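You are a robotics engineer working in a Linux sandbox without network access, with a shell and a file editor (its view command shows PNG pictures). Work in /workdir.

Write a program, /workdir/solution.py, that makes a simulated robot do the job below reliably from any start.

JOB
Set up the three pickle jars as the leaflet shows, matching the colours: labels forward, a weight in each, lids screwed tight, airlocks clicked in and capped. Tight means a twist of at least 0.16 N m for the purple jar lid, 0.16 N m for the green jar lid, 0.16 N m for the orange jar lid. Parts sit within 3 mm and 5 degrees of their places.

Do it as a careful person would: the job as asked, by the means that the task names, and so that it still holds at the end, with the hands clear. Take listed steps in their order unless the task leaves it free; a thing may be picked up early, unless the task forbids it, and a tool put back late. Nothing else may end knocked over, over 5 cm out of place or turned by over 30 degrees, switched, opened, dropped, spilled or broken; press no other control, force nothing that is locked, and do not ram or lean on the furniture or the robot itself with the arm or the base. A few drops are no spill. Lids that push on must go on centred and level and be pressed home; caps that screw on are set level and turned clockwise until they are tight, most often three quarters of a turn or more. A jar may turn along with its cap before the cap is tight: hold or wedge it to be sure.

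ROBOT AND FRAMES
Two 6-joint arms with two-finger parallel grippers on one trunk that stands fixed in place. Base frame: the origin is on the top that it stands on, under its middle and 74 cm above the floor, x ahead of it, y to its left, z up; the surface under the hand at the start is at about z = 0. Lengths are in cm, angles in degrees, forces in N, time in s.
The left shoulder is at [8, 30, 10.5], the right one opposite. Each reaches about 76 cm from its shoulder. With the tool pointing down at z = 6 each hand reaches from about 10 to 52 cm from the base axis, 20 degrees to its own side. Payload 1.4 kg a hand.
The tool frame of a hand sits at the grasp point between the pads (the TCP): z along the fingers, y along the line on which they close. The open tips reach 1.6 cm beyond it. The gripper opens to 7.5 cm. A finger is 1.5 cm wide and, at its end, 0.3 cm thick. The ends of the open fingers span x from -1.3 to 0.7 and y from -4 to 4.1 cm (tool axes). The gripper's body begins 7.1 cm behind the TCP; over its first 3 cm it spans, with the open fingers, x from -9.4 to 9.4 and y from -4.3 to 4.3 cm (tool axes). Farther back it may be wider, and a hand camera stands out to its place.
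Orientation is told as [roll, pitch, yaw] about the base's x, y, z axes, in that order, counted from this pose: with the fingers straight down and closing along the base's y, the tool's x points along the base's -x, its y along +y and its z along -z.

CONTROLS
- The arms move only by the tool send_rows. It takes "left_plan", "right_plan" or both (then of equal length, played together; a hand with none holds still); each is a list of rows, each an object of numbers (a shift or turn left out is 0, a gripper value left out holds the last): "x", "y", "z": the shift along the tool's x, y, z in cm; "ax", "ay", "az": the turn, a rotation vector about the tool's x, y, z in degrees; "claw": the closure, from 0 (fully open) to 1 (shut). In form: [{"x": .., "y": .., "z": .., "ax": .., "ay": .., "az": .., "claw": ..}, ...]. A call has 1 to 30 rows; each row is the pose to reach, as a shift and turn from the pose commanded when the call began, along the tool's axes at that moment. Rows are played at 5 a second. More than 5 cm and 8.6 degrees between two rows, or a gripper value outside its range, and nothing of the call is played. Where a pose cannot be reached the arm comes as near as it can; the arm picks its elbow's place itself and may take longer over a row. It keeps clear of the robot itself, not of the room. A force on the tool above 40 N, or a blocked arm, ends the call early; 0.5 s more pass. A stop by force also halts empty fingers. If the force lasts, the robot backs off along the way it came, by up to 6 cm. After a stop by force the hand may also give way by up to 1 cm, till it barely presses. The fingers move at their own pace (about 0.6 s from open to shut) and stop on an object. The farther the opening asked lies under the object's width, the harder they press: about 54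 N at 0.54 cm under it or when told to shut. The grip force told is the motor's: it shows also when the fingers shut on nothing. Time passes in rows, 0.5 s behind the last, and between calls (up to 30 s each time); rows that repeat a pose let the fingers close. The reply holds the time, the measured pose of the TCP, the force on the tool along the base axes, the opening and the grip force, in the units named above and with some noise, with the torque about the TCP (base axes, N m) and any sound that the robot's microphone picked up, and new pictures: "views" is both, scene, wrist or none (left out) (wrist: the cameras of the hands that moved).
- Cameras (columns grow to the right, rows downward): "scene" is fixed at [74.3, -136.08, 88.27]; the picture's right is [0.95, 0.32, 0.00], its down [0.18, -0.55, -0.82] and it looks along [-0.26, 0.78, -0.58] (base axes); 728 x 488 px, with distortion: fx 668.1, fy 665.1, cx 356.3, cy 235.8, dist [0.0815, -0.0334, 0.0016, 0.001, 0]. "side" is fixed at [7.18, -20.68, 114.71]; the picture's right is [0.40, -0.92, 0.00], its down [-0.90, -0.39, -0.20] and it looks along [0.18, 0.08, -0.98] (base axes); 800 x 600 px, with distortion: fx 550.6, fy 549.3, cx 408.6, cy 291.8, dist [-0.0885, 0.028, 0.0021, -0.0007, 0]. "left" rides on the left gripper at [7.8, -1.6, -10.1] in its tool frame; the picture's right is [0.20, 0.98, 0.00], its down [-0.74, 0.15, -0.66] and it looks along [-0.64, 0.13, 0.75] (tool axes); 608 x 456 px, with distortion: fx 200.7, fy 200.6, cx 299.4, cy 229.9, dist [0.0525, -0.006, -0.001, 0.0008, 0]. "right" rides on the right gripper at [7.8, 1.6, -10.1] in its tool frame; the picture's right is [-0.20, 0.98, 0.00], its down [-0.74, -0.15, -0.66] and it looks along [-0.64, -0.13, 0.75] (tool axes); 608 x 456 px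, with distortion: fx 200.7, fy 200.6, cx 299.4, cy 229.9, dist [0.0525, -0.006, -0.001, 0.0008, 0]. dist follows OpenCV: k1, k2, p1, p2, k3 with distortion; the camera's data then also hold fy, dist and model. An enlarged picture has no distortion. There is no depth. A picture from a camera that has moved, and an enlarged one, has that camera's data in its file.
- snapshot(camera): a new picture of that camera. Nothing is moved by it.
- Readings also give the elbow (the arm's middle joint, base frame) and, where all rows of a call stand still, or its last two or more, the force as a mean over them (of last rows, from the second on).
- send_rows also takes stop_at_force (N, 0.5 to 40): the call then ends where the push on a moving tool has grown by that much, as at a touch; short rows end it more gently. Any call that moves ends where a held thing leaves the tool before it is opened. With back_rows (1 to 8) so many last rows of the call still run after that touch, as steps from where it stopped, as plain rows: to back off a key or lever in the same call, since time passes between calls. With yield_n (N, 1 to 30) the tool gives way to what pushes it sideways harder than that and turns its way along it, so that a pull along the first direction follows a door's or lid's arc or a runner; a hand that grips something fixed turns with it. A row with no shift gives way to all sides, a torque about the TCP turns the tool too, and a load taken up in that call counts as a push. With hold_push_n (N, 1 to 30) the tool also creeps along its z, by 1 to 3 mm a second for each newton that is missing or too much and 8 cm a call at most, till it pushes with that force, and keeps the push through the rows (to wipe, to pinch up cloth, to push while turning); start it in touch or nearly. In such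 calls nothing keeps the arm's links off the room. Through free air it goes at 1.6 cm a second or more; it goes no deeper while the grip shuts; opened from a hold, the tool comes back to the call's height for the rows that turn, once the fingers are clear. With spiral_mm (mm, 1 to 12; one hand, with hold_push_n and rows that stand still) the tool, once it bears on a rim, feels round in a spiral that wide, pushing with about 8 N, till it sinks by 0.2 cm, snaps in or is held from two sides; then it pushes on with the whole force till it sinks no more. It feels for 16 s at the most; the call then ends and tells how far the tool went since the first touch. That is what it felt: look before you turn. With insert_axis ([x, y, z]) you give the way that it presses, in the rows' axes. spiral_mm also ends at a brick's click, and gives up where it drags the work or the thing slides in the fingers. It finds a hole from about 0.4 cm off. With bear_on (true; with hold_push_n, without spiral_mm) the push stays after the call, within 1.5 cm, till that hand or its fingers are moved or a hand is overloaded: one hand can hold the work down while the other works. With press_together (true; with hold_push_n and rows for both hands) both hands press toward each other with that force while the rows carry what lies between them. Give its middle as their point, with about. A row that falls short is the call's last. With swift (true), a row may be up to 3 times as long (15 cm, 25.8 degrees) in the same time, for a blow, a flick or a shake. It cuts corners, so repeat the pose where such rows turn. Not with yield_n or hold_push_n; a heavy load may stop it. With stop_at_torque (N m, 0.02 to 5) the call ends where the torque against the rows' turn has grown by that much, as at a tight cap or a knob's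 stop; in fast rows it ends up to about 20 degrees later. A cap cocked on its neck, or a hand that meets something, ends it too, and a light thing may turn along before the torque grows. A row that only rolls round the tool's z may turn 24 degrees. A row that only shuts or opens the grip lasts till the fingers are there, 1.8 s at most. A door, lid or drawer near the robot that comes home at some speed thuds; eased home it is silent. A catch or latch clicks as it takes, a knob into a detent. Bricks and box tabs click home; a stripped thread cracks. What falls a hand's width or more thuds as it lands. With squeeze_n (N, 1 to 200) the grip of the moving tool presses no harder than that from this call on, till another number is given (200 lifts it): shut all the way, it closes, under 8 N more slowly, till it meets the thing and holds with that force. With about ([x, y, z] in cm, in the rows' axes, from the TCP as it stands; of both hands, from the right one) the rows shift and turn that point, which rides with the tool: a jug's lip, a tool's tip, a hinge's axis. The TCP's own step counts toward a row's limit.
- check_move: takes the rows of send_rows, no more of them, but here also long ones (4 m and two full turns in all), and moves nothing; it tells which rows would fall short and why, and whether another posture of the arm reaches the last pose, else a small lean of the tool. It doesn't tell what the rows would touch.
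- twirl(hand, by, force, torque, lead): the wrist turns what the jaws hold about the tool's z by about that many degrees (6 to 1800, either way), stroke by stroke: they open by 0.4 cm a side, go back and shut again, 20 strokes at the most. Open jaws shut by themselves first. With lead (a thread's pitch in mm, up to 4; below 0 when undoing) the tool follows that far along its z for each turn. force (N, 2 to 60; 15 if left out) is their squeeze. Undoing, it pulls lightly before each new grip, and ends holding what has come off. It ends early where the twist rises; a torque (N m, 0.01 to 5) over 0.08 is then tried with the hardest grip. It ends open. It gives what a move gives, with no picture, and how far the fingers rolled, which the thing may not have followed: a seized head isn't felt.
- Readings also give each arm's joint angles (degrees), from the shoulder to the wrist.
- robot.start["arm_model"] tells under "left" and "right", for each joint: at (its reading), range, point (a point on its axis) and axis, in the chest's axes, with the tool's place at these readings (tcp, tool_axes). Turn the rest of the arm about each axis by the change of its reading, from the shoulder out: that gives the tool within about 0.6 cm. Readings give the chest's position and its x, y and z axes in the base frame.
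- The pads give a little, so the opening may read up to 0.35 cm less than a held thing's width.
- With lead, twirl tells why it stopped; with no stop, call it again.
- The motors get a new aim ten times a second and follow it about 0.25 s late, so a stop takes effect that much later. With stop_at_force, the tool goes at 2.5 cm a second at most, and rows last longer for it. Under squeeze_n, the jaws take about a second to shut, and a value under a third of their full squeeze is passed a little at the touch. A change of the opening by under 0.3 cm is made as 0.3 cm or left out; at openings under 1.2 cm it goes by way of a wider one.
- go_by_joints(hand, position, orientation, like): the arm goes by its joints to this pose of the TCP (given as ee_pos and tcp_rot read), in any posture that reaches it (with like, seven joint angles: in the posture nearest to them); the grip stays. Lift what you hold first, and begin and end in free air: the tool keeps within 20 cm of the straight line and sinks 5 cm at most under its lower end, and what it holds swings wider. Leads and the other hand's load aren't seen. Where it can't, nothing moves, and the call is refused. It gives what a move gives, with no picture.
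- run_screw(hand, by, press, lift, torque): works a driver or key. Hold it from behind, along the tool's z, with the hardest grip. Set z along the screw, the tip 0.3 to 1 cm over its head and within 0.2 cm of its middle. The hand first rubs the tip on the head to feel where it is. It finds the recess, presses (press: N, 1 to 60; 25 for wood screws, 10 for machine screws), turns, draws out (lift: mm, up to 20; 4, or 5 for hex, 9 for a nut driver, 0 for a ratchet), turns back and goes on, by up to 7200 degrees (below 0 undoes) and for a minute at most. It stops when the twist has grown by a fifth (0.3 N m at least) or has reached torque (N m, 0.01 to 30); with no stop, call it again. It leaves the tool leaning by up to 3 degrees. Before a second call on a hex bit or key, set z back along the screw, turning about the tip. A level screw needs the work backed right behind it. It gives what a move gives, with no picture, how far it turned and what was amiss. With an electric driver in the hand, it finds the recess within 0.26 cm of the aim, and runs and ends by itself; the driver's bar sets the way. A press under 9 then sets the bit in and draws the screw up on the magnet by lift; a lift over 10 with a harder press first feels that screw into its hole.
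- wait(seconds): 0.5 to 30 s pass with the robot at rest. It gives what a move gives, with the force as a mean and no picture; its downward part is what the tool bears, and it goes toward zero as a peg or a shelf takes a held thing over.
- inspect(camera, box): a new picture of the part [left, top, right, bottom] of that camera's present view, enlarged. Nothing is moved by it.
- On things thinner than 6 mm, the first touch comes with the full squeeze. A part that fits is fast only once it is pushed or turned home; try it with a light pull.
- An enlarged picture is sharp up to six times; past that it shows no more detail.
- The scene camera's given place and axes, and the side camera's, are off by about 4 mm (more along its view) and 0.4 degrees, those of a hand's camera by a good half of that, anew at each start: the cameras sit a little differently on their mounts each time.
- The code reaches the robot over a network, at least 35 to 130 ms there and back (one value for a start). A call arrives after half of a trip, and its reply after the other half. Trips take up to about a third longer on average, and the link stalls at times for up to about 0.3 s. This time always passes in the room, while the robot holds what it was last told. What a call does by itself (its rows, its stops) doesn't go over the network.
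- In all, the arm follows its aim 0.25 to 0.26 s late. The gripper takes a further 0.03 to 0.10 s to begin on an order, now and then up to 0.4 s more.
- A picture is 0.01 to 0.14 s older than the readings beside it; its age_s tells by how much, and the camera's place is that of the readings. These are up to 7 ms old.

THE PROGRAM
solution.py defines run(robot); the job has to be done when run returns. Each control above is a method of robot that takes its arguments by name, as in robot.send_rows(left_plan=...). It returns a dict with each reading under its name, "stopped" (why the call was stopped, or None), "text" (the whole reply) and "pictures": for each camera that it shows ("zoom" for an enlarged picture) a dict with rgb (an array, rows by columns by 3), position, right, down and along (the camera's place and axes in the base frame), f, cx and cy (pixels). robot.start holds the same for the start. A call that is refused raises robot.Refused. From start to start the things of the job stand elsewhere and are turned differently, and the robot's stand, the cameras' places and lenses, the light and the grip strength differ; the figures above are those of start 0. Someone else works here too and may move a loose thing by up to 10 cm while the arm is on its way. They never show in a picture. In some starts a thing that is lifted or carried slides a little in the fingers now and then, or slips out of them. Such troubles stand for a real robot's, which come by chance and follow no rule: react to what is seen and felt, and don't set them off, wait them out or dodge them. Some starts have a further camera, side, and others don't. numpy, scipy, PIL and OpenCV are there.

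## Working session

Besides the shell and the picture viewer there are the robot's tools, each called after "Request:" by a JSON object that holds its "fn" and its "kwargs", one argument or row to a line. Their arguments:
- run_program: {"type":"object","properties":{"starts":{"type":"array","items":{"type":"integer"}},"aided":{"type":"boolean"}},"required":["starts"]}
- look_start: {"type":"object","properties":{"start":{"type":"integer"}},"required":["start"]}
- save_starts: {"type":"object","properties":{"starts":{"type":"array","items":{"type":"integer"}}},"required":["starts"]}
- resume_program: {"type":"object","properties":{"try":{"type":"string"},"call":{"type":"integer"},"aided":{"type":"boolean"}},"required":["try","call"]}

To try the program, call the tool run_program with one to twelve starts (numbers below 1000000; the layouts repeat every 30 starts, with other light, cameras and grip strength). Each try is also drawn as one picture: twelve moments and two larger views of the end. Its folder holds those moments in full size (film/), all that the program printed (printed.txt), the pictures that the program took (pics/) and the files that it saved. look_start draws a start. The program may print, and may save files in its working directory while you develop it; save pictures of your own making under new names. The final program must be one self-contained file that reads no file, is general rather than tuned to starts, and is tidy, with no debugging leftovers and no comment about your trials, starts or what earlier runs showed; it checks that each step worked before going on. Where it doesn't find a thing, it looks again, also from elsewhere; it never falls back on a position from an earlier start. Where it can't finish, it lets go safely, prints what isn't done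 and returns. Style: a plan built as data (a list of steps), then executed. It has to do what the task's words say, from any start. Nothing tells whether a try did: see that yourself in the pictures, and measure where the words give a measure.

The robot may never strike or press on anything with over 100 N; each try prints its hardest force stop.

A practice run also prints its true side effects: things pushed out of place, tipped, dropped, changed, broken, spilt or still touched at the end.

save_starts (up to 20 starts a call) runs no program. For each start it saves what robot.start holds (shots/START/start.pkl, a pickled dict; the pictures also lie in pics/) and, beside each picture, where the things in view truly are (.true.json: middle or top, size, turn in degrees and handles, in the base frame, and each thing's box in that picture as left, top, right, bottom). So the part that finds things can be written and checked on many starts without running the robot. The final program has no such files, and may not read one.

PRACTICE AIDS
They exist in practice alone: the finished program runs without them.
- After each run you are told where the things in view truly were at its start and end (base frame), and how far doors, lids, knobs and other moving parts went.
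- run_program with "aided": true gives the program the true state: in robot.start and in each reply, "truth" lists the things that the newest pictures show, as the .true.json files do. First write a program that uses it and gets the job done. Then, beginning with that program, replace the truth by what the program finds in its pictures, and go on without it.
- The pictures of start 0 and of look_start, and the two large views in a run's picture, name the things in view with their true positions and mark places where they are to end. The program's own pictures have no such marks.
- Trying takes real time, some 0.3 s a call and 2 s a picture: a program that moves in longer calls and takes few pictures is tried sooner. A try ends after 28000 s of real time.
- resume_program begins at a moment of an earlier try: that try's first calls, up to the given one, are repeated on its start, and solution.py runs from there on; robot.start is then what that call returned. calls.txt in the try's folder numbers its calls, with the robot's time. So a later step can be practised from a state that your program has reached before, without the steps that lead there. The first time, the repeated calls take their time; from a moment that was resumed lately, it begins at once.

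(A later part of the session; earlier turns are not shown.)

```bash
cd /workdir; cat src/a_geometry.py src/b_robot.py; cat src/e_finding.py
```

```text
"""Set up three pickle jars in their rack: jars, weights, lids, airlocks, caps.

Lengths are in cm and angles in degrees. A pose is a 4 x 4 matrix in the base
frame; most functions also take stacks of poses.
"""
import collections
import contextlib
import functools
import itertools
import math
from dataclasses import dataclass, field

import cv2
import numpy as np
from scipy.spatial import ConvexHull
from scipy.spatial.transform import Rotation

X, Y, Z = np.eye(3)


class Trouble(Exception):
    """A step did not go as it should; the text says how."""


class NotFound(Trouble):
    """A whole search has not turned up all the parts."""


class Slipped(Trouble):
    """The fingers have lost their load."""


class Askew(Trouble):
    """The arm cannot make up for the way its load sits in the fingers."""


# ---------------------------------------------------------------- geometry

def norm(vector):
    return np.linalg.norm(vector, axis=-1)


def unit(vector):
    return vector / np.maximum(norm(vector), 1e-9)[..., None]


def ramp(value, zero, one):
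    return np.clip((value - zero) / (one - zero), 0, 1)


def grid(*axes):
    """All combinations of the axes' values, one to a row."""
    return np.stack(np.meshgrid(*axes, indexing='ij'), -1).reshape(-1, len(axes)).astype(float)


def frame(position=(0, 0, 0), turn=(0, 0, 0)):
    """The pose with this position and rotation vector."""
    position, turn = np.broadcast_arrays(np.asarray(position, float), np.asarray(turn, float))
    pose = np.zeros(turn.shape[:-1] + (4, 4))
    matrix = Rotation.from_rotvec(np.radians(turn).reshape(-1, 3)).as_matrix()
    pose[..., :3, :3] = matrix.reshape(turn.shape + (3,))
    pose[..., :3, 3] = position
    pose[..., 3, 3] = 1
    return pose


def spin(axis, angle):
    return frame(turn=np.multiply.outer(angle, axis))


def place(pose):
    return pose[..., :3, 3]


def turn_of(pose):
    turn = Rotation.from_matrix(pose[..., :3, :3].reshape(-1, 3, 3)).as_rotvec(degrees=True)
    return turn.reshape(pose.shape[:-2] + (3,))


def between(start, end):
    """Shift and turn from one pose to another, in the first one's axes."""
    step = np.linalg.inv(start) @ end
    return np.concatenate([place(step), turn_of(step)], -1)


def apply(pose, points):
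    return points @ np.swapaxes(pose[..., :3, :3], -1, -2) + place(pose)[..., None, :]


def to_local(pose, points):
    return (points - place(pose)) @ pose[:3, :3]


def moved(pose, shift):
    return frame(shift) @ pose


def turned(pose, turn, about):
    """The pose turned by a rotation vector of the base frame about a point."""
    return frame(about, turn) @ frame(-np.asarray(about)) @ pose


def swung(pose, angles):
    """The pose turned about the vertical through its origin."""
    return turned(pose, np.multiply.outer(angles, Z), place(pose))


def lean(pose):
    """The angle between the pose's z and the vertical."""
    return np.degrees(np.arccos(np.clip(pose[..., 2, 2], -1, 1)))


def bearing(vector):
    return np.degrees(np.arctan2(vector[..., 1], vector[..., 0]))


def wrapped(angle):
    return (angle + 180) % 360 - 180


def line(start, end, step=1.5, turn_step=5):
    """Poses along the straight way from start (left out) to end."""
    way = between(start, end)
    count = max(1, math.ceil(max(norm(way[:3]) / step, norm(way[3:]) / turn_step)))
    part = np.arange(1, count + 1)[:, None] / count
    return start @ frame(part * way[:3], part * way[3:])


@dataclass
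class Solid:
    """An obstacle: a box whose edges along z are rounded, at most to a cylinder."""
    pose: np.ndarray
    half: np.ndarray
    rounding: float = 0.0

    def at(self, pose):
        return Solid(pose @ self.pose, self.half, self.rounding)

    def distance(self, points):
        out = np.abs(to_local(self.pose, points)) - self.half
        side = norm(np.maximum(out[..., :2] + self.rounding, 0)) - self.rounding
        return np.hypot(np.maximum(side, 0), np.maximum(out[..., 2], 0))

    def points(self):
        """Points all over its walls."""
        around = np.linspace(0, 2 * np.pi, 16, endpoint=False) + np.pi / 16
        ways = np.c_[np.cos(around), np.sin(around)]
        rim = np.sign(ways) * (self.half[:2] - self.rounding) + self.rounding * ways
        levels = np.linspace(-self.half[2], self.half[2], 2 + int(self.half[2]))
        return apply(self.pose, np.vstack([np.c_[rim, np.full(16, z)] for z in levels]))


def block(half_x, half_y, low, high, rounding=0.0):
    return Solid(frame([0, 0, (low + high) / 2]), np.array([half_x, half_y, (high - low) / 2]), rounding)


def drum(radius, low, high):
    return block(radius, radius, low, high, radius)


def clearance(balls, solids, enough=4.0):
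    """The least gap between each set of balls (x, y, z, radius) and the solids."""
    flat = balls.reshape(-1, 4)
    gap = np.full(len(flat), float(enough))
    low, high = (flat[:, :3] - flat[:, 3:]).T.copy(), (flat[:, :3] + flat[:, 3:]).T.copy()
    for solid in solids:
        middle, size = place(solid.pose), np.abs(solid.pose[:3, :3]) @ solid.half + enough
        near = np.flatnonzero((low[0] < middle[0] + size[0]) & (high[0] > middle[0] - size[0])
                              & (low[1] < middle[1] + size[1]) & (high[1] > middle[1] - size[1])
                              & (low[2] < middle[2] + size[2]))
        if len(near):
            gap[near] = np.minimum(gap[near], solid.distance(flat[near, :3]) - flat[near, 3])
    return gap.reshape(balls.shape[:-1]).min(-1)


# ---------------------------------------------------------------- the robot's build

SHOULDER, UPPER_ARM, FOREARM, WRIST, HAND, TCP_OFFSET, ELBOW_BEND = 2.0, 26.4, 25.22, 7.4, 16.62, 4.4, 13.78
BASES = {'left': np.array([6, 30, 10.5]), 'right': np.array([6, -30, 10.5])}
JOINT_LOW = np.array([-148, -40, ELBOW_BEND + 15, -88, -80, -118])  # a straighter elbow makes the arm sway
JOINT_HIGH = np.array([148, 118, 175, 88, 80, 118])
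JOINT_GIVE = np.array([0.15, 0.15, 0.2, 4.8, 4.4, 4.4])  # degrees per N m
FULLY_OPEN = 7.5
FINGERS_DOWN = spin(Y, 180)

# Balls (x, y, z, radius) that cover upper arm, forearm and wrist, each in its link's frame.
LINK_BALLS = [np.array([(0, 0, z, 4.5) for z in (16, 21)] + [(0, 0, UPPER_ARM, 5.5)]),
              np.array([(0, 0, z, 3.8) for z in (6, 11, 16, 21, FOREARM)]),
              np.array([(-4, 0, 3, 3.6), (-6, 0, WRIST, 3.7), (-2, 0, WRIST, 3.6)])]
# The same for the gripper's motor, rails, camera stalk and camera, in the tool frame.
BODY_BALLS = np.array([(-4.4, 0, z, 3.2) for z in (-11, -14, -17)] + [(-8.4, 0, -10.3, 2.0)]
                      + [(x, y, -8.2, 1.1) for x in (-8.9, -6, -3.2, -0.4) for y in (-3.5, -1.2, 1.2, 3.5)]
                      + [(x, 0, -12, 1.0) for x in (0, 2, 4, 6)])
CAMERA_BALLS = {'left': (8.6, -1.7, -11, 1.7), 'right': (8.6, 1.7, -11, 1.7)}
# Cuts through a finger: z, the x of its sloped edge, its thickness. Its straight edge is at x = 0.7.
FINGER_CUTS = np.array([(1.6, -0.75, 0.3), (0.6, -1.7, 0.4), (-0.4, -2.6, 0.55), (-1.4, -3.5, 0.65),
                        (-2.6, -4.6, 1.1), (-3.8, -5.7, 1.6), (-4.8, -7.8, 2.0), (-5.9, -9.8, 2.4),
                        (-7.2, -9.8, 2.4)])


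def facing(azimuth, tilt, roll=0):
    """The tool's orientation with level pads and the fingers tilted from straight down toward an azimuth."""
    return spin(Z, azimuth) @ spin(-Y, tilt) @ FINGERS_DOWN @ spin(Z, roll)


def links(hand, joints):
    """The poses of upper arm, forearm, wrist and tool."""
    q = np.moveaxis(joints, -1, 0)[..., None]
    upper = frame(BASES[hand], q[0] * Z) @ frame(SHOULDER * X, q[1] * Y)
    fore = upper @ frame(UPPER_ARM * Z, (q[2] - ELBOW_BEND) * Y)
    wrist = fore @ frame(FOREARM * Z, (q[3] + ELBOW_BEND) * Y)
    tool = wrist @ frame(WRIST * Z, q[4] * X) @ spin(Z, q[5][..., 0]) @ frame([TCP_OFFSET, 0, HAND])
    return upper, fore, wrist, tool


def forward(hand, joints):
    return links(hand, joints)[-1]


def backward(hand, tool, straightest=ELBOW_BEND):
    """The joint angles for a tool pose; a pose that is too far is drawn in toward the shoulder."""
    centre = place(tool) - tool[..., :3, :3] @ [TCP_OFFSET, 0, HAND] - BASES[hand]
    heading = bearing(centre)
    axes = spin(-Z, heading) @ tool
    side = np.arcsin(np.clip(-axes[..., 1, 2], -1, 1))
    pitch = np.arctan2(axes[..., 0, 2], axes[..., 2, 2]) % (2 * np.pi)
    roll = np.arctan2(axes[..., 1, 0], axes[..., 1, 1])
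    out = norm(centre[..., :2]) - SHOULDER - WRIST * np.sin(pitch)
    up = centre[..., 2] - WRIST * np.cos(pitch)
    stretch = (out ** 2 + up ** 2 - UPPER_ARM ** 2 - FOREARM ** 2) / (2 * UPPER_ARM * FOREARM)
    bend = np.arccos(np.clip(stretch, -1, math.cos(math.radians(straightest - ELBOW_BEND))))
    shoulder = np.arctan2(out, up) - np.arctan2(FOREARM * np.sin(bend), UPPER_ARM + FOREARM * np.cos(bend))
    joints = np.degrees(np.stack([np.radians(heading), shoulder, bend, pitch - shoulder - bend, side, roll], -1))
    return joints + [0, 0, ELBOW_BEND, -ELBOW_BEND, 0, 0]


def strained(hand, joints, force):
    """The pose to command so that the soft joints stay where they are while the fingertips exert a force."""
    tips = place(forward(hand, joints + np.vstack([np.zeros(6), 1e-3 * np.eye(6)])) @ frame(Z))
    levers = (tips[1:] - tips[0]) / math.radians(1e-3) / 100
    return forward(hand, joints + JOINT_GIVE * (levers @ force))


def finger_points(opening):
    """Points on the two fingers, in the tool frame."""
    one = np.array([(x, opening / 2 + y, z) for z, edge, thick in FINGER_CUTS
                    for x, y in ((0.7, 0), (0.7, thick), (edge, 0), (edge, thick), (edge / 2, thick))])
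    return one, one * [1, -1, 1]


def hand_balls(hand, opening):
    fingers = np.vstack(finger_points(opening))
    return np.vstack([np.c_[fingers, np.zeros(len(fingers))], BODY_BALLS, CAMERA_BALLS[hand]])


def carried(pose, balls):
    points = apply(pose, balls[:, :3])
    return np.concatenate([points, np.broadcast_to(balls[:, 3:], points.shape[:-1] + (1,))], -1)


def arm_balls(hand, joints):
    return np.concatenate([carried(*pair) for pair in zip(links(hand, joints), LINK_BALLS)], -2)


# The mast, which leans back, and the arms' pedestals with their plates.
ROBOT_SOLIDS = [drum(4.8, 0, 6), drum(3.2, 0, 90), drum(2.2, 0, 62).at(frame(6 * Z, -18 * Y))] + [
    solid.at(frame(base * [1, 1, 0])) for base in BASES.values() for solid in (drum(5.2, 0, 14), block(3.8, 10.2, 0, 1.2))]


def joint_errors(joints, errors):
    """How far the joints truly stand from their readings: an offset each, and a sag under the arm's weight."""
    q = np.radians(np.moveaxis(joints, -1, 0))
    pitch = q[1] + q[2] + q[3]
    hand = np.sin(pitch) * (0.6 + 0.4 * np.cos(q[4]))
    elbow = np.sin(q[1] + q[2] - math.radians(ELBOW_BEND)) + 0.3 * hand
    none = np.zeros_like(pitch)
    loads = np.stack([none, np.sin(q[1]) + 0.6 * elbow - 1, elbow - 1, hand, np.cos(pitch) * np.sin(q[4]),
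                      np.sin(pitch) * np.sin(q[5])], -1)
    return errors[..., :6] + errors[..., 6:12] * loads


# The spread of these errors, and of the shift and turn of the hand's camera on its mount.
ERROR_SPREAD = [0.7, 0.7, 0.9, 2.8, 2.8, 2.8] + [0.01, 0.5, 0.8, 1.2, 0.8, 0.6] + [0.28] * 3 + [0.25] * 3


# ---------------------------------------------------------------- finding things in pictures

def stances(kind, tilts=None):
    """The poses in which a thing leans so (by default: as usual) with its middle over the origin."""
    shape, step = SHAPES[kind], 15.0 if kind in PARTS else 5.0
    return np.concatenate([spin(Z, np.arange(0, 360 if tilt % 180 else shape.period, step)) @ stance(kind, tilt)
                           for tilt in tilts or shape.tilts[:1]])


@functools.cache
def probes(kind):
    """Points inside the part of a thing that has its colour, and points round that part."""
    shape = SHAPES[kind]
    pieces = [points for points, look in shape.pieces if look == shape.pieces[0][1]]
    inner = np.vstack([points - 0.35 * np.clip(points - points.mean(0), -1, 1) for points in pieces])
    whole = np.vstack(pieces)
    x, y, _ = np.abs(whole).max(0) + 1.0
    if kind == 'leaflet':
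        inner = apply(BOARD @ frame([0, 0, 15.2], 90 * X), border(19.5, 13.7))
        outer = apply(BOARD @ frame([0, 0, 15.2], 90 * X), border(23, 17.2))
    elif kind in ('rack', 'stand'):
        outer = border(x, y) + 0.8 * Z
    else:
        outer = rings(*((x * (1.2 if kind == 'jar' else 1), z) for z in np.quantile(whole[:, 2], (0.2, 0.6))))[::3]
    return np.random.default_rng(0).permutation(inner)[:56], outer


def border(half_x, half_y):
    """Points round a level rectangle."""
    along = np.linspace(-1, 1, 10)
    return np.vstack([grid(along, (-1, 1), (0,)), grid((-1, 1), along, (0,))]) * [half_x, half_y, 0]


def likeness(view, thing):
    """A picture of how much the pixels look like the thing; nothing where they are screened."""
    if thing.kind in ('weight', 'cap', 'leaflet'):
        image = 1.5 * np.log((view.image * np.float32([1, 1.05, 1.2])).min(-1) + 20)  # they are a warm white
    elif (thing.kind, thing.colour) == ('airlock', 'orange'):  # wood in the shade has its hue, but is duller
        image = tint(view.image, thing.colour) * np.ptp(view.image, axis=-1) / 110
    else:
        image = tint(view.image, thing.colour or 'wood', faint=thing.kind == 'airlock')
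    for screen in view.screens:
        hull = view.hull(screen)
        if len(hull) > 2:
            cv2.fillConvexPoly(image, np.clip(view.pixel(hull), -9999, 9999).round().astype(np.int32), np.nan)
    return np.pad(image, 1, constant_values=np.nan)


def contrasts(view, image, kind, poses, step=1):
    """For each pose, by how much more a likeness picture holds inside the thing than round it."""
    def values(points):
        points = apply(poses, points[::step])
        pixels = np.where(view.depth(points)[..., None] > 1, view.pixel(points), -1)
        x, y = np.moveaxis(np.clip(pixels.round() + 1, 0, view.size + 1).astype(int), -1, 0)
        return np.sort(image[y, x], -1)

    def share(values, part):
        return np.take_along_axis(values, (part * np.isfinite(values).sum(-1, keepdims=True)).astype(int), -1)[..., 0]

    inner, outer = map(values, probes(kind))
    inside = np.mean([share(inner, part) for part in (0.05, 0.15, 0.3, 0.5, 0.7)], 0)
    outside = np.mean([share(outer, part) for part in (0.3, 0.45, 0.6, 0.75, 0.85)], 0)
    in_sight = np.isfinite(inner).mean(-1) * np.isfinite(outer).mean(-1)
    return np.nan_to_num((inside - outside) * ramp(in_sight, 0.1, 1) ** 0.4)


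def likely_poses(view, thing, poses, count, apart):
    """Those of the poses that suit the picture best and lie apart."""
    image = likeness(view, thing)
    if len(poses) > 20000:
        rough = [contrasts(view, image, thing.kind, some, 7) for some in np.array_split(poses, len(poses) // 10000)]
        poses = poses[np.argsort(-np.concatenate(rough))[:10000]]
    poses = poses[view.shows(view.pixel(place(poses)), -view.size.max()) & (view.depth(place(poses)) > 1)]
    scores = contrasts(view, image, thing.kind, poses)
    ends = apply(poses, np.array([[0, 0, 0], [0, 0, 2 * thing.shape.middle], [thing.shape.period / 40, 0, 0]]))
    chosen = []
    while len(chosen) < count and scores.max(initial=0) > 0.08:
        best = scores.argmax()
        chosen.append(poses[best])
        scores[norm(ends - ends[best]).max(1) < apart] = 0
    return chosen


def spread(poses, spots):
    return moved(poses, spots[:, None]).reshape(-1, 4, 4)


def fit_resting(view, thing, pose, doubt):
    """Fit a thing that rests within about doubt of a pose."""
    middle = place(pose @ frame(thing.shape.middle * Z))
    tilt = 2.5 if thing.kind == 'airlock' or lean(pose) > 60 else 4 if lean(pose) > 5 else 1.5 if thing.pocket else 0.05
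    turn = 0.01 if thing.kind in ROUND and abs(pose[2, 2]) > 0.9 else (6 if thing.kind in PARTS else 2.5) * doubt
    far = view.depth(middle) > 40
    leeway = freedom(pose, middle, np.eye(3), [doubt, doubt, 0.05 if far else 0.3], [tilt, tilt, turn])
    return fit(view, thing, pose, leeway, search_reaches(2 * doubt * view.focal[0] / view.depth(middle)))


def best_of(fits):
    return max(filter(None, fits), key=lambda found: found.quality * found.in_sight ** 0.3, default=None)


def locate(view, thing, poses, count, apart):
    """The best fit of a thing that begins at one of the likeliest of these poses, or None."""
    return best_of(fit_resting(view, thing, pose, apart / 2) for pose in likely_poses(view, thing, poses, count, apart))


def slide(hold, later):
    """How far a thing has slid and turned at the pads from one hold to another."""
    change = between(frame(Z), later @ np.linalg.inv(hold) @ frame(Z))
    return norm(change[:3]), norm(change[3:])


def fit_held(view, thing, tool, hold, first_hold):
    """Fit a thing that may have slid and turned between the pads."""
    pads = tool @ frame(Z)

    def fit_from(pose, play, reaches):
        leeway = freedom(pose, place(pads), tool[:3, :3], [0.3 * play, 0.15, 0.3 * play], [0.4, 3.0 * play, 0.4])
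        return fit(view, thing, pose, leeway, reaches)

    slides = grid(np.linspace(-1.2, 1.2, 9), (0,), np.linspace(-1.2, 1.2, 9), (0,), np.linspace(-30, 30, 13), (0,))
    poses = pads @ frame(slides[:, :3], slides[:, 3:]) @ frame(-Z) @ hold
    unmoved = fit_from(tool @ hold, 1, (20, 10, 6, 4))
    starts = [*moved(tool @ first_hold, np.outer((0, -0.7, -2), Z)), *likely_poses(view, thing, poses, 3, 0.4)]
    others = [fit_from(pose, 2, (48, 32, 20, 10, 6, 4)) for pose in starts]

    def merit(found):
        shift, turn = slide(first_hold, np.linalg.inv(tool) @ found.pose)
        return found.quality * ramp(found.in_sight, 0, unmoved.in_sight + 1e-9) + 0.03 * (found is unmoved) - 0.03 * shift - 0.005 * turn

    return max([unmoved, *others], key=merit)


def face_colours(view, pose, xs, y, zs):
    """The colours on a patch of a thing's front face, and how clearly (0 to 1) the view shows them."""
    points = apply(pose, grid(xs, (y,), zs))
    pixels = view.pixel(points)
    seen = view.shows(pixels) & ~view.hides(points) & (view.depth(points) > 1)
    square_on = unit(points.mean(0) - place(view.pose)) @ pose[:3, 1]
    return view.sample(pixels[:, None])[seen], ramp(square_on, 0.2, 0.55) * ramp(seen.mean(), 0.3, 0.9)


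def note_labels(view, jar, found):
    """Add what a fit shows to the evidence for each face of a jar: above 0 if it looks labelled, below if not."""
    if lean(found.pose) > 30:
        return
    evidence = []
    for pose, outlined in zip(found.pose @ FACES, ramp(np.array(found.by_piece[-4:]), 0.3, 0.6)):
        colours, clarity = face_colours(view, pose, np.linspace(-1.5, 1.5, 9), -2.8, np.linspace(3.5, 4.7, 5))
        evidence.append(clarity and clarity * (2 * outlined - (1 - outlined) * ramp(tint(colours, jar.colour).mean(), 0.2, 0.5)))
    jar.labels = np.clip(jar.labels + np.array(evidence), -1, 2)


def rack_labels(view, pose):
    """For the rack's front and back and each pocket along it, how much the label there has each colour."""
    labels = np.zeros((2, 3, 3))
    for side, pocket in itertools.product(range(2), range(3)):
        colours, clarity = face_colours(view, pose @ spin(Z, 180 * side), POCKETS[pocket] + np.linspace(-3.7, 3.7, 31), -4.5,
                                        np.linspace(0.3, 2.1, 8))
        labels[side, pocket] = [clarity and clarity * tint(colours, colour, colour != 'orange').mean() for colour in COLOURS]
    return labels
```

```bash
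cd /workdir; cat src/d_vision.py; cat dev/mockjob.py; cat dev/sub.py; cat dev/build.sh
```

```text
# ---------------------------------------------------------------- measuring in pictures

# Each colour's hues (where they begin, are sure, and end) and the saturation at which it is sure.
HUES = {'purple': ((270, 288, 346, 360), 0.42), 'green': ((48, 62, 132, 150), 0.42),
        'orange': ((12, 20, 31, 38), 0.5), 'wood': ((24, 32, 48, 58), 0.33)}
ON_TOP = ('top', 'dark', 'bright', 'hollow')  # the looks of pieces that show from above only


def saturation(rgb):
    return np.ptp(rgb, axis=-1) / (rgb.max(-1) + 12)


def tint(rgb, colour, faint=False):
    """How surely (0 to 1) the pixels have this colour, which is faint behind glass."""
    hues, sure = HUES[colour]
    hue = cv2.cvtColor(np.float32(rgb), cv2.COLOR_RGB2HSV)[..., 0] if rgb.size else rgb[..., 0]
    strength = np.interp(saturation(rgb), (0.04, 0.16, sure), (0, 0.7, 1)) if faint else ramp(saturation(rgb), 0.14, sure)
    return np.float32(np.interp(hue, hues, (0, 1, 1, 0)) * strength)


def edge_likeness(look, colour, inner, outer):
    """How well (0 to 1) the colours inside and outside an edge suit a piece with this look."""
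    light = (inner.sum(-1) + 20) / (outer.sum(-1) + 20)
    if look in ('paint', 'pickles', 'wood'):
        colour = 'wood' if look == 'wood' else colour
        return ramp(tint(inner, colour) - tint(outer, colour), 0.12, 0.5)
    if look in ('plastic', 'thin plastic'):
        as_vivid = ramp(np.ptp(outer, axis=-1) / (np.ptp(inner, axis=-1) + 1), 0.5, 0.85)
        return ramp(tint(inner, colour) - tint(outer, colour) * as_vivid, 0.12, 0.5) * (1 if look == 'plastic' else 0.5)
    if look == 'dark':
        return tint(outer, colour) * ramp(light, 0.87, 0.6)
    if look == 'hollow':
        return 0.5 * tint(outer, 'wood') * ramp(light, 0.92, 0.7)
    if look == 'cavity':
        return ramp(light, 0.95, 0.8) * (tint(outer, colour) if colour else ramp(saturation(outer), 0.35, 0.2))
    if look == 'glass':
        return 0.6 - 0.5 * tint(inner, colour) * ramp(tint(outer, colour), 0.6, 0.2)
    if look == 'label':
        return ramp((inner.min(-1) + 10) / (outer.min(-1) + 10), 1.2, 1.6) * ramp(saturation(outer) - saturation(inner), 0.04, 0.16)
    if look == 'top':
        return tint(inner, colour) * ramp(light, 1.05, 1.2)
    if look == 'bright':
        return ramp(saturation(inner), 0.35, 0.2) * ramp(light, 1.02, 1.15)
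    return ramp(saturation(inner), 0.5, 0.35)


def camera_pose(picture):
    u, _, v = np.linalg.svd(np.column_stack([picture['right'], picture['down'], picture['along']]))
    pose = frame(picture['position'])
    pose[:3, :3] = u @ v
    return pose


class View:
    """A picture with its camera's pose and lens, and the convex point sets that hide parts of it."""

    def __init__(self, picture, pose, balance, screens=()):
        self.image = cv2.GaussianBlur(picture['rgb'].astype(np.float32), (0, 0), 0.7) * np.float32(balance)
        self.size = np.array(self.image.shape[1::-1])
        self.focal = np.array([picture['f'], picture.get('fy', picture['f'])])
        self.centre = np.array([picture['cx'], picture['cy']])
        self.lens = picture.get('dist', (0, 0, 0, 0))[:4]
        self.pose = pose
        self.screens = list(screens)

    def depth(self, points):
        return (points - place(self.pose)) @ self.pose[:3, 2]

    def flat(self, points):
        local = to_local(self.pose, points)
        return local[..., :2] / np.maximum(local[..., 2:], 0.05)

    def pixel(self, points):
        x, y = np.moveaxis(self.flat(points), -1, 0)
        k1, k2, p1, p2 = self.lens
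        r2 = np.minimum(x * x + y * y, 4)
        scale = 1 + k1 * r2 + k2 * r2 * r2
        bent = [x * scale + 2 * p1 * x * y + p2 * (r2 + 2 * x * x), y * scale + p1 * (r2 + 2 * y * y) + 2 * p2 * x * y]
        return np.stack(bent, -1) * self.focal + self.centre

    def shows(self, pixels, margin=3):
        return ((pixels >= margin) & (pixels <= self.size - 1 - margin)).all(-1)

    def sample(self, pixels, image=None):
        image = self.image if image is None else image
        where = pixels.astype(np.float32).reshape(len(pixels), -1, 2)
        values = cv2.remap(image, where, None, cv2.INTER_LINEAR, borderMode=cv2.BORDER_REPLICATE)
        return values.reshape(pixels.shape[:-1] + image.shape[2:])

    def offset(self, seen, due):
        """The level shift from a point to the line of sight of another."""
        to_seen, to_due = seen - place(self.pose), due - place(self.pose)
        return to_seen * to_due[2] / to_seen[2] - to_due

    def hull(self, points):
        """The points that make the outline of a convex set, in order."""
        points = points[self.depth(points) > 0.8]
        if len(points) < 3:
            return points[:0]
        return points[cv2.convexHull(self.flat(points).astype(np.float32), returnPoints=False)[:, 0]]

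    def covers(self, hull, points, margin):
        """Which points appear inside an outline, or within a margin (as an angle in radians) of it."""
        if len(hull) < 3:
            return np.zeros(len(points), bool)
        corners = self.flat(hull)
        outward = unit(np.roll(corners, -1, 0) - corners)[:, ::-1] * [1, -1]
        return (self.flat(points) @ outward.T - (corners * outward).sum(1) < margin).all(1)

    def hides(self, points, margin=0.012):
        hidden = np.zeros(len(points), bool)
        for screen in self.screens:
            covered = self.covers(self.hull(screen), points, margin)
            if covered.any():
                walls = ConvexHull(screen).equations
                outward = walls[(points @ walls[:, :3].T + walls[:, 3]).argmax(1), :3]
                hidden |= covered & ((outward * unit(place(self.pose) - points)).sum(1) < 0.25)
        return hidden


def turned_away(piece, eye):
    """Whether a piece that shows from one side only has its back to the eye."""
    points, look = piece
    middle = points.mean(0)
    if look == 'label':
        return unit(eye - middle) @ unit(middle * [1, 1, 0]) < 0.3
    return look in ON_TOP and eye[2] < points[:, 2].min() + 1 or look == 'cavity' and eye[2] > -2


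def outline(view, shape, pose):
    """The outline of a shape: its points in sight, their tangents and pieces, and what share of all they are."""
    hulls = [view.hull(apply(pose, points)) for points, _ in shape.pieces]
    spacing = max(0.06, 2.5 * norm(place(pose) - place(view.pose)) / view.focal[0])
    parts, eye = [np.zeros((0, 7))], to_local(pose, place(view.pose))
    for index, hull in enumerate(hulls):
        if len(hull) < 3 or turned_away(shape.pieces[index], eye):
            continue
        sides = np.roll(hull, -1, 0) - hull
        ends = np.cumsum(norm(sides))
        along = np.arange(spacing / 2, ends[-1], spacing * (0.4 if shape.pieces[index][1] == 'label' else 1))
        side = np.searchsorted(ends, along)
        tangents = unit(sides[side])
        points = hull[side] + sides[side] - tangents * (ends[side] - along)[:, None]
        keep = np.ones(len(points), bool)
        for other, (_, look) in enumerate(shape.pieces):
            if other != index and look == shape.pieces[index][1] and look not in ('hollow', 'label'):
                keep &= ~view.covers(hulls[other], points, -0.001)
        parts.append(np.c_[points, tangents, np.full(len(points), index)][keep])
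    edges = np.vstack(parts)
    seen = view.shows(view.pixel(edges[:, :3])) & ~view.hides(edges[:, :3])
    return edges[seen, :3], edges[seen, 3:6], edges[seen, 6], seen.sum() / max(len(seen), 1)


def edges_across(view, thing, pixels, outward, pieces, reach):
    """The offsets and scores of the edges that lie on short lines across an outline."""
    steps = np.arange(-reach - 4, reach + 5)
    lines = pixels[:, None] + steps[:, None] * outward[:, None]
    along = outward[:, None, ::-1] * [1.5, -1.5]
    colours = sum(view.sample(lines + k * along) for k in (-1, 0, 1)) / 3
    slope = norm(colours[:, 2:] - colours[:, :-2]) * 160 / (colours[:, 1:-1].max(-1) + 40)
    before, peak, after = slope[:, 2:-4], slope[:, 3:-3], slope[:, 4:-2]
    inner, outer = (colours[:, 1:-7] + colours[:, 2:-6]) / 2, (colours[:, 6:-2] + colours[:, 7:-1]) / 2
    sharpness = peak - np.minimum(slope[:, :-6], slope[:, 6:])
    scores = ramp(np.minimum(sharpness, 3 * sharpness - peak), 3, 14) * (peak > before) * (peak >= after)
    scores *= view.shows(lines[:, 4:-4])
    for index, (_, look) in enumerate(thing.shape.pieces):
        own = pieces == index
        scores[own] *= edge_likeness(look, thing.colour, inner[own], outer[own])
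    offsets = steps[4:-4] + 0.5 * (before - after) / np.minimum(before - 2 * peak + after, -1e-6)
    return np.where(scores > 0, offsets, 0), scores.astype(float)


def consensus(offsets, scores, slopes, amounts, blur, draws=600):
    """Of many changes that put a few outline points on edges, the one that puts the most of them there."""
    count, reach = slopes.shape[1], offsets.shape[1] // 2
    if not scores.any():
        return -amounts
    drawn = np.random.default_rng(0).choice(scores.size, (draws, count + 1), p=scores.ravel() / scores.sum())
    chosen = slopes[drawn // scores.shape[1]] / blur
    stiffness = np.swapaxes(chosen, 1, 2) @ chosen + np.eye(count)
    pull = np.einsum('dpc,dp->dc', chosen, offsets.ravel()[drawn] / blur) - amounts
    changes = np.vstack([np.zeros(count), np.linalg.solve(stiffness, pull[..., None])[..., 0]])
    steps = np.arange(-reach, reach + 1)
    support = np.minimum(scores @ np.exp(-0.5 * ((steps[:, None] - steps) / blur) ** 2), 1)
    expected = np.rint(changes @ slopes.T).astype(int)
    found = support[np.arange(len(slopes)), np.clip(expected, -reach, reach) + reach] * (np.abs(expected) <= reach)
    return changes[(found.mean(1) - 0.003 * np.square(amounts + changes).sum(1)).argmax()]


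@dataclass
class Fit:
    pose: np.ndarray
    quality: float  # the share of the visible outline that lies on a suitable edge
    in_sight: float  # the share of the outline that is visible
    by_piece: list  # the quality of each piece's outline
    amounts: np.ndarray
    covariance: np.ndarray


def fit(view, thing, start, freedom, reaches=(20, 10, 5, 3)):
    """Move a thing from a start pose until its outline lies on the picture's edges.

    The columns of freedom are the shifts and turns (in the start's axes) that are one standard deviation.
    """
    count = freedom.shape[1]

    def pose_at(amounts):
        step = amounts @ freedom.T
        return start @ frame(step[..., :3], step[..., 3:])

    amounts, weights, stiffness = np.zeros(count), np.zeros(1), np.eye(count)
    for reach in reaches:
        pose = pose_at(amounts)
        points, tangents, pieces, in_sight = outline(view, thing.shape, pose)
        if len(points) < 12:
            return Fit(start, 0.0, 0.0, [0.0] * len(thing.shape.pieces), np.zeros(count), np.eye(count))
        pixels = view.pixel(points)
        outward = unit(view.pixel(points + 0.01 * tangents) - pixels)[:, ::-1] * [1, -1]
        offsets, scores = edges_across(view, thing, pixels, outward, pieces, reach)
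        nudged = apply(pose_at(amounts + 1e-3 * np.eye(count)), to_local(pose, points))
        slopes = ((view.pixel(nudged) - pixels) * outward).sum(-1).T / 1e-3
        change = consensus(offsets, scores, slopes, amounts, max(reach / 9, 1.0))
        for blur in np.repeat(np.geomspace(max(reach / 6, 1.5), max(reach / 12, 0.8), 3), 2):
            misses = offsets - (slopes @ change)[:, None]
            pulls = scores * np.exp(-0.5 * (misses / blur) ** 2)
            total = pulls.sum(1)
            weights = total / (total + 0.05)
            weighted = slopes.T * weights / (4 * blur * blur)
            stiffness = weighted @ slopes + np.eye(count)
            change += np.linalg.solve(stiffness, weighted @ ((pulls * misses).sum(1) / (total + 1e-9)) - amounts - change)
        amounts = amounts + change
    by_piece = [weights[pieces == index].sum() / max((pieces == index).sum(), 1) for index in range(len(thing.shape.pieces))]
    due = np.array([look != 'label' for _, look in thing.shape.pieces])[pieces.astype(int)]
    return Fit(pose_at(amounts), weights.sum() / max(due.sum(), 12), in_sight, by_piece, amounts, np.linalg.inv(stiffness))


def freedom(pose, about, axes, shifts, turns):
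    """Freedom for a fit: spreads of shifts along the given axes, and of turns round them at a point."""
    axes, lever = pose[:3, :3].T @ axes, to_local(pose, about)
    turning = axes * turns
    return np.block([[axes * shifts, np.radians(np.cross(lever, turning.T).T)], [np.zeros((3, 3)), turning]])


class Calibration:
    """A Kalman filter over both arms' errors and the rack's place, fed with pictures of the rack."""

    def __init__(self, mounts):
        self.mounts = mounts
        self.state = np.zeros(2 * len(ERROR_SPREAD) + 3)
        self.covariance = np.diag(np.square(2 * ERROR_SPREAD + [1.5, 1.5, 3.0]))

    def errors(self, hand, state=None):
        first = len(ERROR_SPREAD) * (hand == 'right')
        return (self.state if state is None else state)[..., first:first + len(ERROR_SPREAD)]

    def shift(self, hand, state=None):
        """What makes up for the errors in the working posture, where the TCP truly is where it reads."""
        posture = np.array([0, 25, 72.5, 82.5, 0, 0])
        return place(forward(hand, posture) - forward(hand, posture + joint_errors(posture, self.errors(hand, state))))

    def tool(self, hand, reading, state=None):
        """Where the tool truly is when it reads so."""
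        joints = backward(hand, reading)
        return moved(forward(hand, joints + joint_errors(joints, self.errors(hand, state))), self.shift(hand, state))

    def joints(self, hand, tool, straightest=ELBOW_BEND):
        """The joint readings at which the tool truly is there."""
        joints = backward(hand, moved(tool, -self.shift(hand)), straightest)
        return joints - joint_errors(joints, self.errors(hand))

    def camera(self, hand, reading, state=None):
        errors = self.errors(hand, state)
        return self.tool(hand, reading, state) @ frame(errors[..., 12:15], errors[..., 15:]) @ self.mounts[hand]

    def rack(self, state=None):
        x, y, yaw = np.moveaxis((self.state if state is None else state)[..., -3:], -1, 0)
        return frame(np.stack([x, y, 0 * x], -1), yaw[..., None] * Z)

    def learn(self, hand, reading, view, rack):
        """Take in a picture. Returns the rack's pose as this arm has to aim at it from here, or None."""
        states = self.state + 1e-3 * np.vstack([np.zeros(len(self.state)), np.eye(len(self.state))])
        seen = np.linalg.inv(self.camera(hand, reading, states)) @ self.rack(states)
        slopes = between(seen[0], seen[1:]).T / 1e-3
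        start = view.pose @ seen[0]
        play = freedom(start, place(view.pose), np.eye(3), [0.06] * 3, [0.2] * 3)
        spread = np.linalg.cholesky(slopes @ self.covariance @ slopes.T + play @ play.T)
        pixels = 2.5 * view.focal[0] * math.sqrt(np.square(spread[:3]).sum()) / norm(place(seen[0]))
        found = fit(view, rack, start, spread, search_reaches(pixels))
        if found.quality < 0.45 or found.in_sight < 0.12:
            return None
        gain = self.covariance @ slopes.T @ np.linalg.inv(spread).T
        self.state = self.state + gain @ found.amounts
        self.covariance = self.covariance + gain @ (found.covariance - np.eye(6)) @ gain.T
        return self.camera(hand, reading) @ np.linalg.inv(view.pose) @ found.pose


def search_reaches(pixels):
    """Ever shorter search lines for a fit whose start may be so many pixels off."""
    return [reach for reach in (48, 32, 20, 20, 10, 10) if reach < 1.6 * pixels] + [6, 4, 3]


import sys,time; sys.path.insert(0,'/workdir/dev')
from harness import *
from jars import *
import mock, common, jars
BIG=pickle.load(open('/workdir/dev/big.pkl','rb'))
YAWS=pickle.load(open('/workdir/dev/yaws.pkl','rb'))
def true_things(i):
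    th=[]
    for j in [i]+([i+30] if i<10 else []):
      for t in common.truth(j):
        if (YAWS.get((i,t['name']),t['yaw'])-t['yaw'])%180==90: t=dict(t,yaw=YAWS[i,t['name']])
        x=from_truth(t)
        if x.kind=='leaflet': continue
        if not any(o.kind==x.kind and o.colour==x.colour and norm(o.middle-x.middle)<1 for o in th): th.append(x)
    return th
class MockJob(Job):
    def say(s,*a): print(*a,file=s.out,flush=True)
    def measure(s,arm,thing,doubt=1.0): return thing.pose
    def measure_held(s,arm): return True
    def sight_rack(s,arm): return s.calibration.rack()
    def review(s,*a): pass
    def search(s): pass
    def seek_large(s,*a): return True
    def read_label(s,jar): return 0
    def confirm(s,*a): pass
    def off_centre(s,arm,w): return place(w.pose),None
    def find_cocked(s,*a): return None
    def neck_offset(s,*a): return None
    def under_lid(s,colour):
        w=s.fitted('weight',colour); arm=s.arm_for(w.middle); s.engage(arm); out=[]
        for turn in (-50,50):
            s.face(arm,w.middle,7,bearing(w.middle-BASES[arm.hand])+turn,40); out.append(to_local(w.pose,place(arm.camera)).round(0))
        s.say('   under',arm.hand,*out); s.checked=getattr(s,'checked',0)+1
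        return 0.3*(s.checked==2)
    def sink(s,arm,seat): super().sink(arm,seat); return True
    def pick(s,thing,move):
        s.say('   pick',thing,move.arm.hand,'cost %.1f'%move.cost,'final' if move.final else 'via',thing.middle,'->',place(move.end),'tilts',180-lean(move.tools)); s.picks+=1; s.worst=max(s.worst,move.cost)
        return super().pick(thing,move)
    def drag(s,thing,drag):
        s.say('   drag',thing,drag.arm.hand,'cost %.1f'%drag.cost,thing.middle,drag.gain); s.drags+=1
        return super().drag(thing,drag)
    def clear_for(s,thing,action,blockers):
        s.say('   clear for',thing,[str(b) for b in blockers]); s.clears+=1
        return super().clear_for(thing,action,blockers)
    def stroke(s,arm,lid,point):
        t=super().stroke(arm,lid,point); s.say('   stroke',arm.hand,len(t)*5,'tilt %.0f'%(180-lean(t[0]))); s.short=min(s.short,len(t)*5); return t
    def attempt(s,action):
        def act():
            try: return action()
            except Trouble as e: s.say('   !!',e); s.troubles.append(str(e)); raise
        s.say(getattr(action,'func',action).__name__,getattr(action,'args',''),'calls',s.robot.calls,'cpu %.0f'%(time.process_time()-s.t0))
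        return super().attempt(act)
def grip(arm,thing,squeeze,width=None): arm.set_opening(width or thing.shape.grip_width)
def bear(arm,most): arm.snaps+=1
ofollow=Arm.follow
def follow(arm,tools,**o):
    if 'stop_at_torque' in o:
        arm.k=getattr(arm,'k',0)+1
        if arm.k%4 in(3,0): return 'torque'
    return ofollow(arm,tools,**o)
Arm.squeeze=lambda arm,force: None
Arm.grip=grip; Arm.bear_down=bear; Arm.follow=follow
def setup(i,out=sys.stdout):
    R=mock.Mock(i); B=MockJob(R); B.picks=B.drags=B.clears=B.worst=0; B.short=999; B.out=out; B.troubles=[]; B.t0=time.process_time()
    B.things=true_things(i); d=BIG[i]; cam='scene' if i in(24,) else 'side'
    rack=d[cam].pose; leaf=max((d.get((c,'leaflet')) for c in('side','scene') if d.get((c,'leaflet'))),key=lambda f:f.quality).pose
    if (place(leaf)-place(rack))@rack[:3,1]<0: rack=rack@spin(Z,180)
    B.calibration.state[-3:]=*place(rack)[:2],bearing(rack[:3,0]); B.things+=[Thing('rack',None,B.calibration.rack()),Thing('leaflet',None,leaf)]
    if not B.find('stand') and d.get((cam,'stand')): B.things.append(Thing('stand',None,d[cam,'stand'].pose))
    B.pockets=dict(zip(COLOURS,POCKETS)); B.homes=[Thing('stand',None,t.pose) for t in B.find('stand')]; B.fence_in(); return R,B
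def one(i):
    with open(f'/tmp/mock{i}.txt','w') as out:
        try:
            R,B=setup(i,out); miss=B.missing()
            for kind,colour in miss: B.things.append(Thing(kind,colour,resting(Thing(kind,colour,np.eye(4)),np.array([[20.+7*len(B.missing()),-45]]),[0])[0,0]))
            B.engage(B.arms['right'])
            with contextlib.redirect_stdout(out): ok=B.execute(B.plan())
            r=f'{i} {"ok" if ok else "FAIL"} missing {len(miss)} calls {R.calls} rows {R.rows} cpu {time.process_time()-B.t0:.0f} picks {B.picks} drags {B.drags} clears {B.clears} worst {B.worst:.1f} stroke {B.short} left {B.arms["left"].calibrated} {B.troubles[:3]}'
        except Exception as e:
            import traceback; traceback.print_exc(file=out); r=f'{i} EXC {e!r}'
    print(r,flush=True)
if __name__=='__main__':
    from multiprocessing import Pool
    ids=[int(a) for a in sys.argv[1:]] or range(30)
    with Pool(2) as p: list(p.imap_unordered(one,ids))
def sub(f,a,b):
    f='/workdir/src/'+f if '/' not in f else f
    s=open(f).read(); assert s.count(a)==1,(f,a,s.count(a)); open(f,'w').write(s.replace(a,b))
#!/bin/bash
cd /workdir/src; python3 - <<'P'
import glob
open('/workdir/dev/jars.py','w').write('\n\n\n'.join(open(f).read().strip('\n') for f in sorted(glob.glob('[a-z]_*.py')))+'\n')
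P
```

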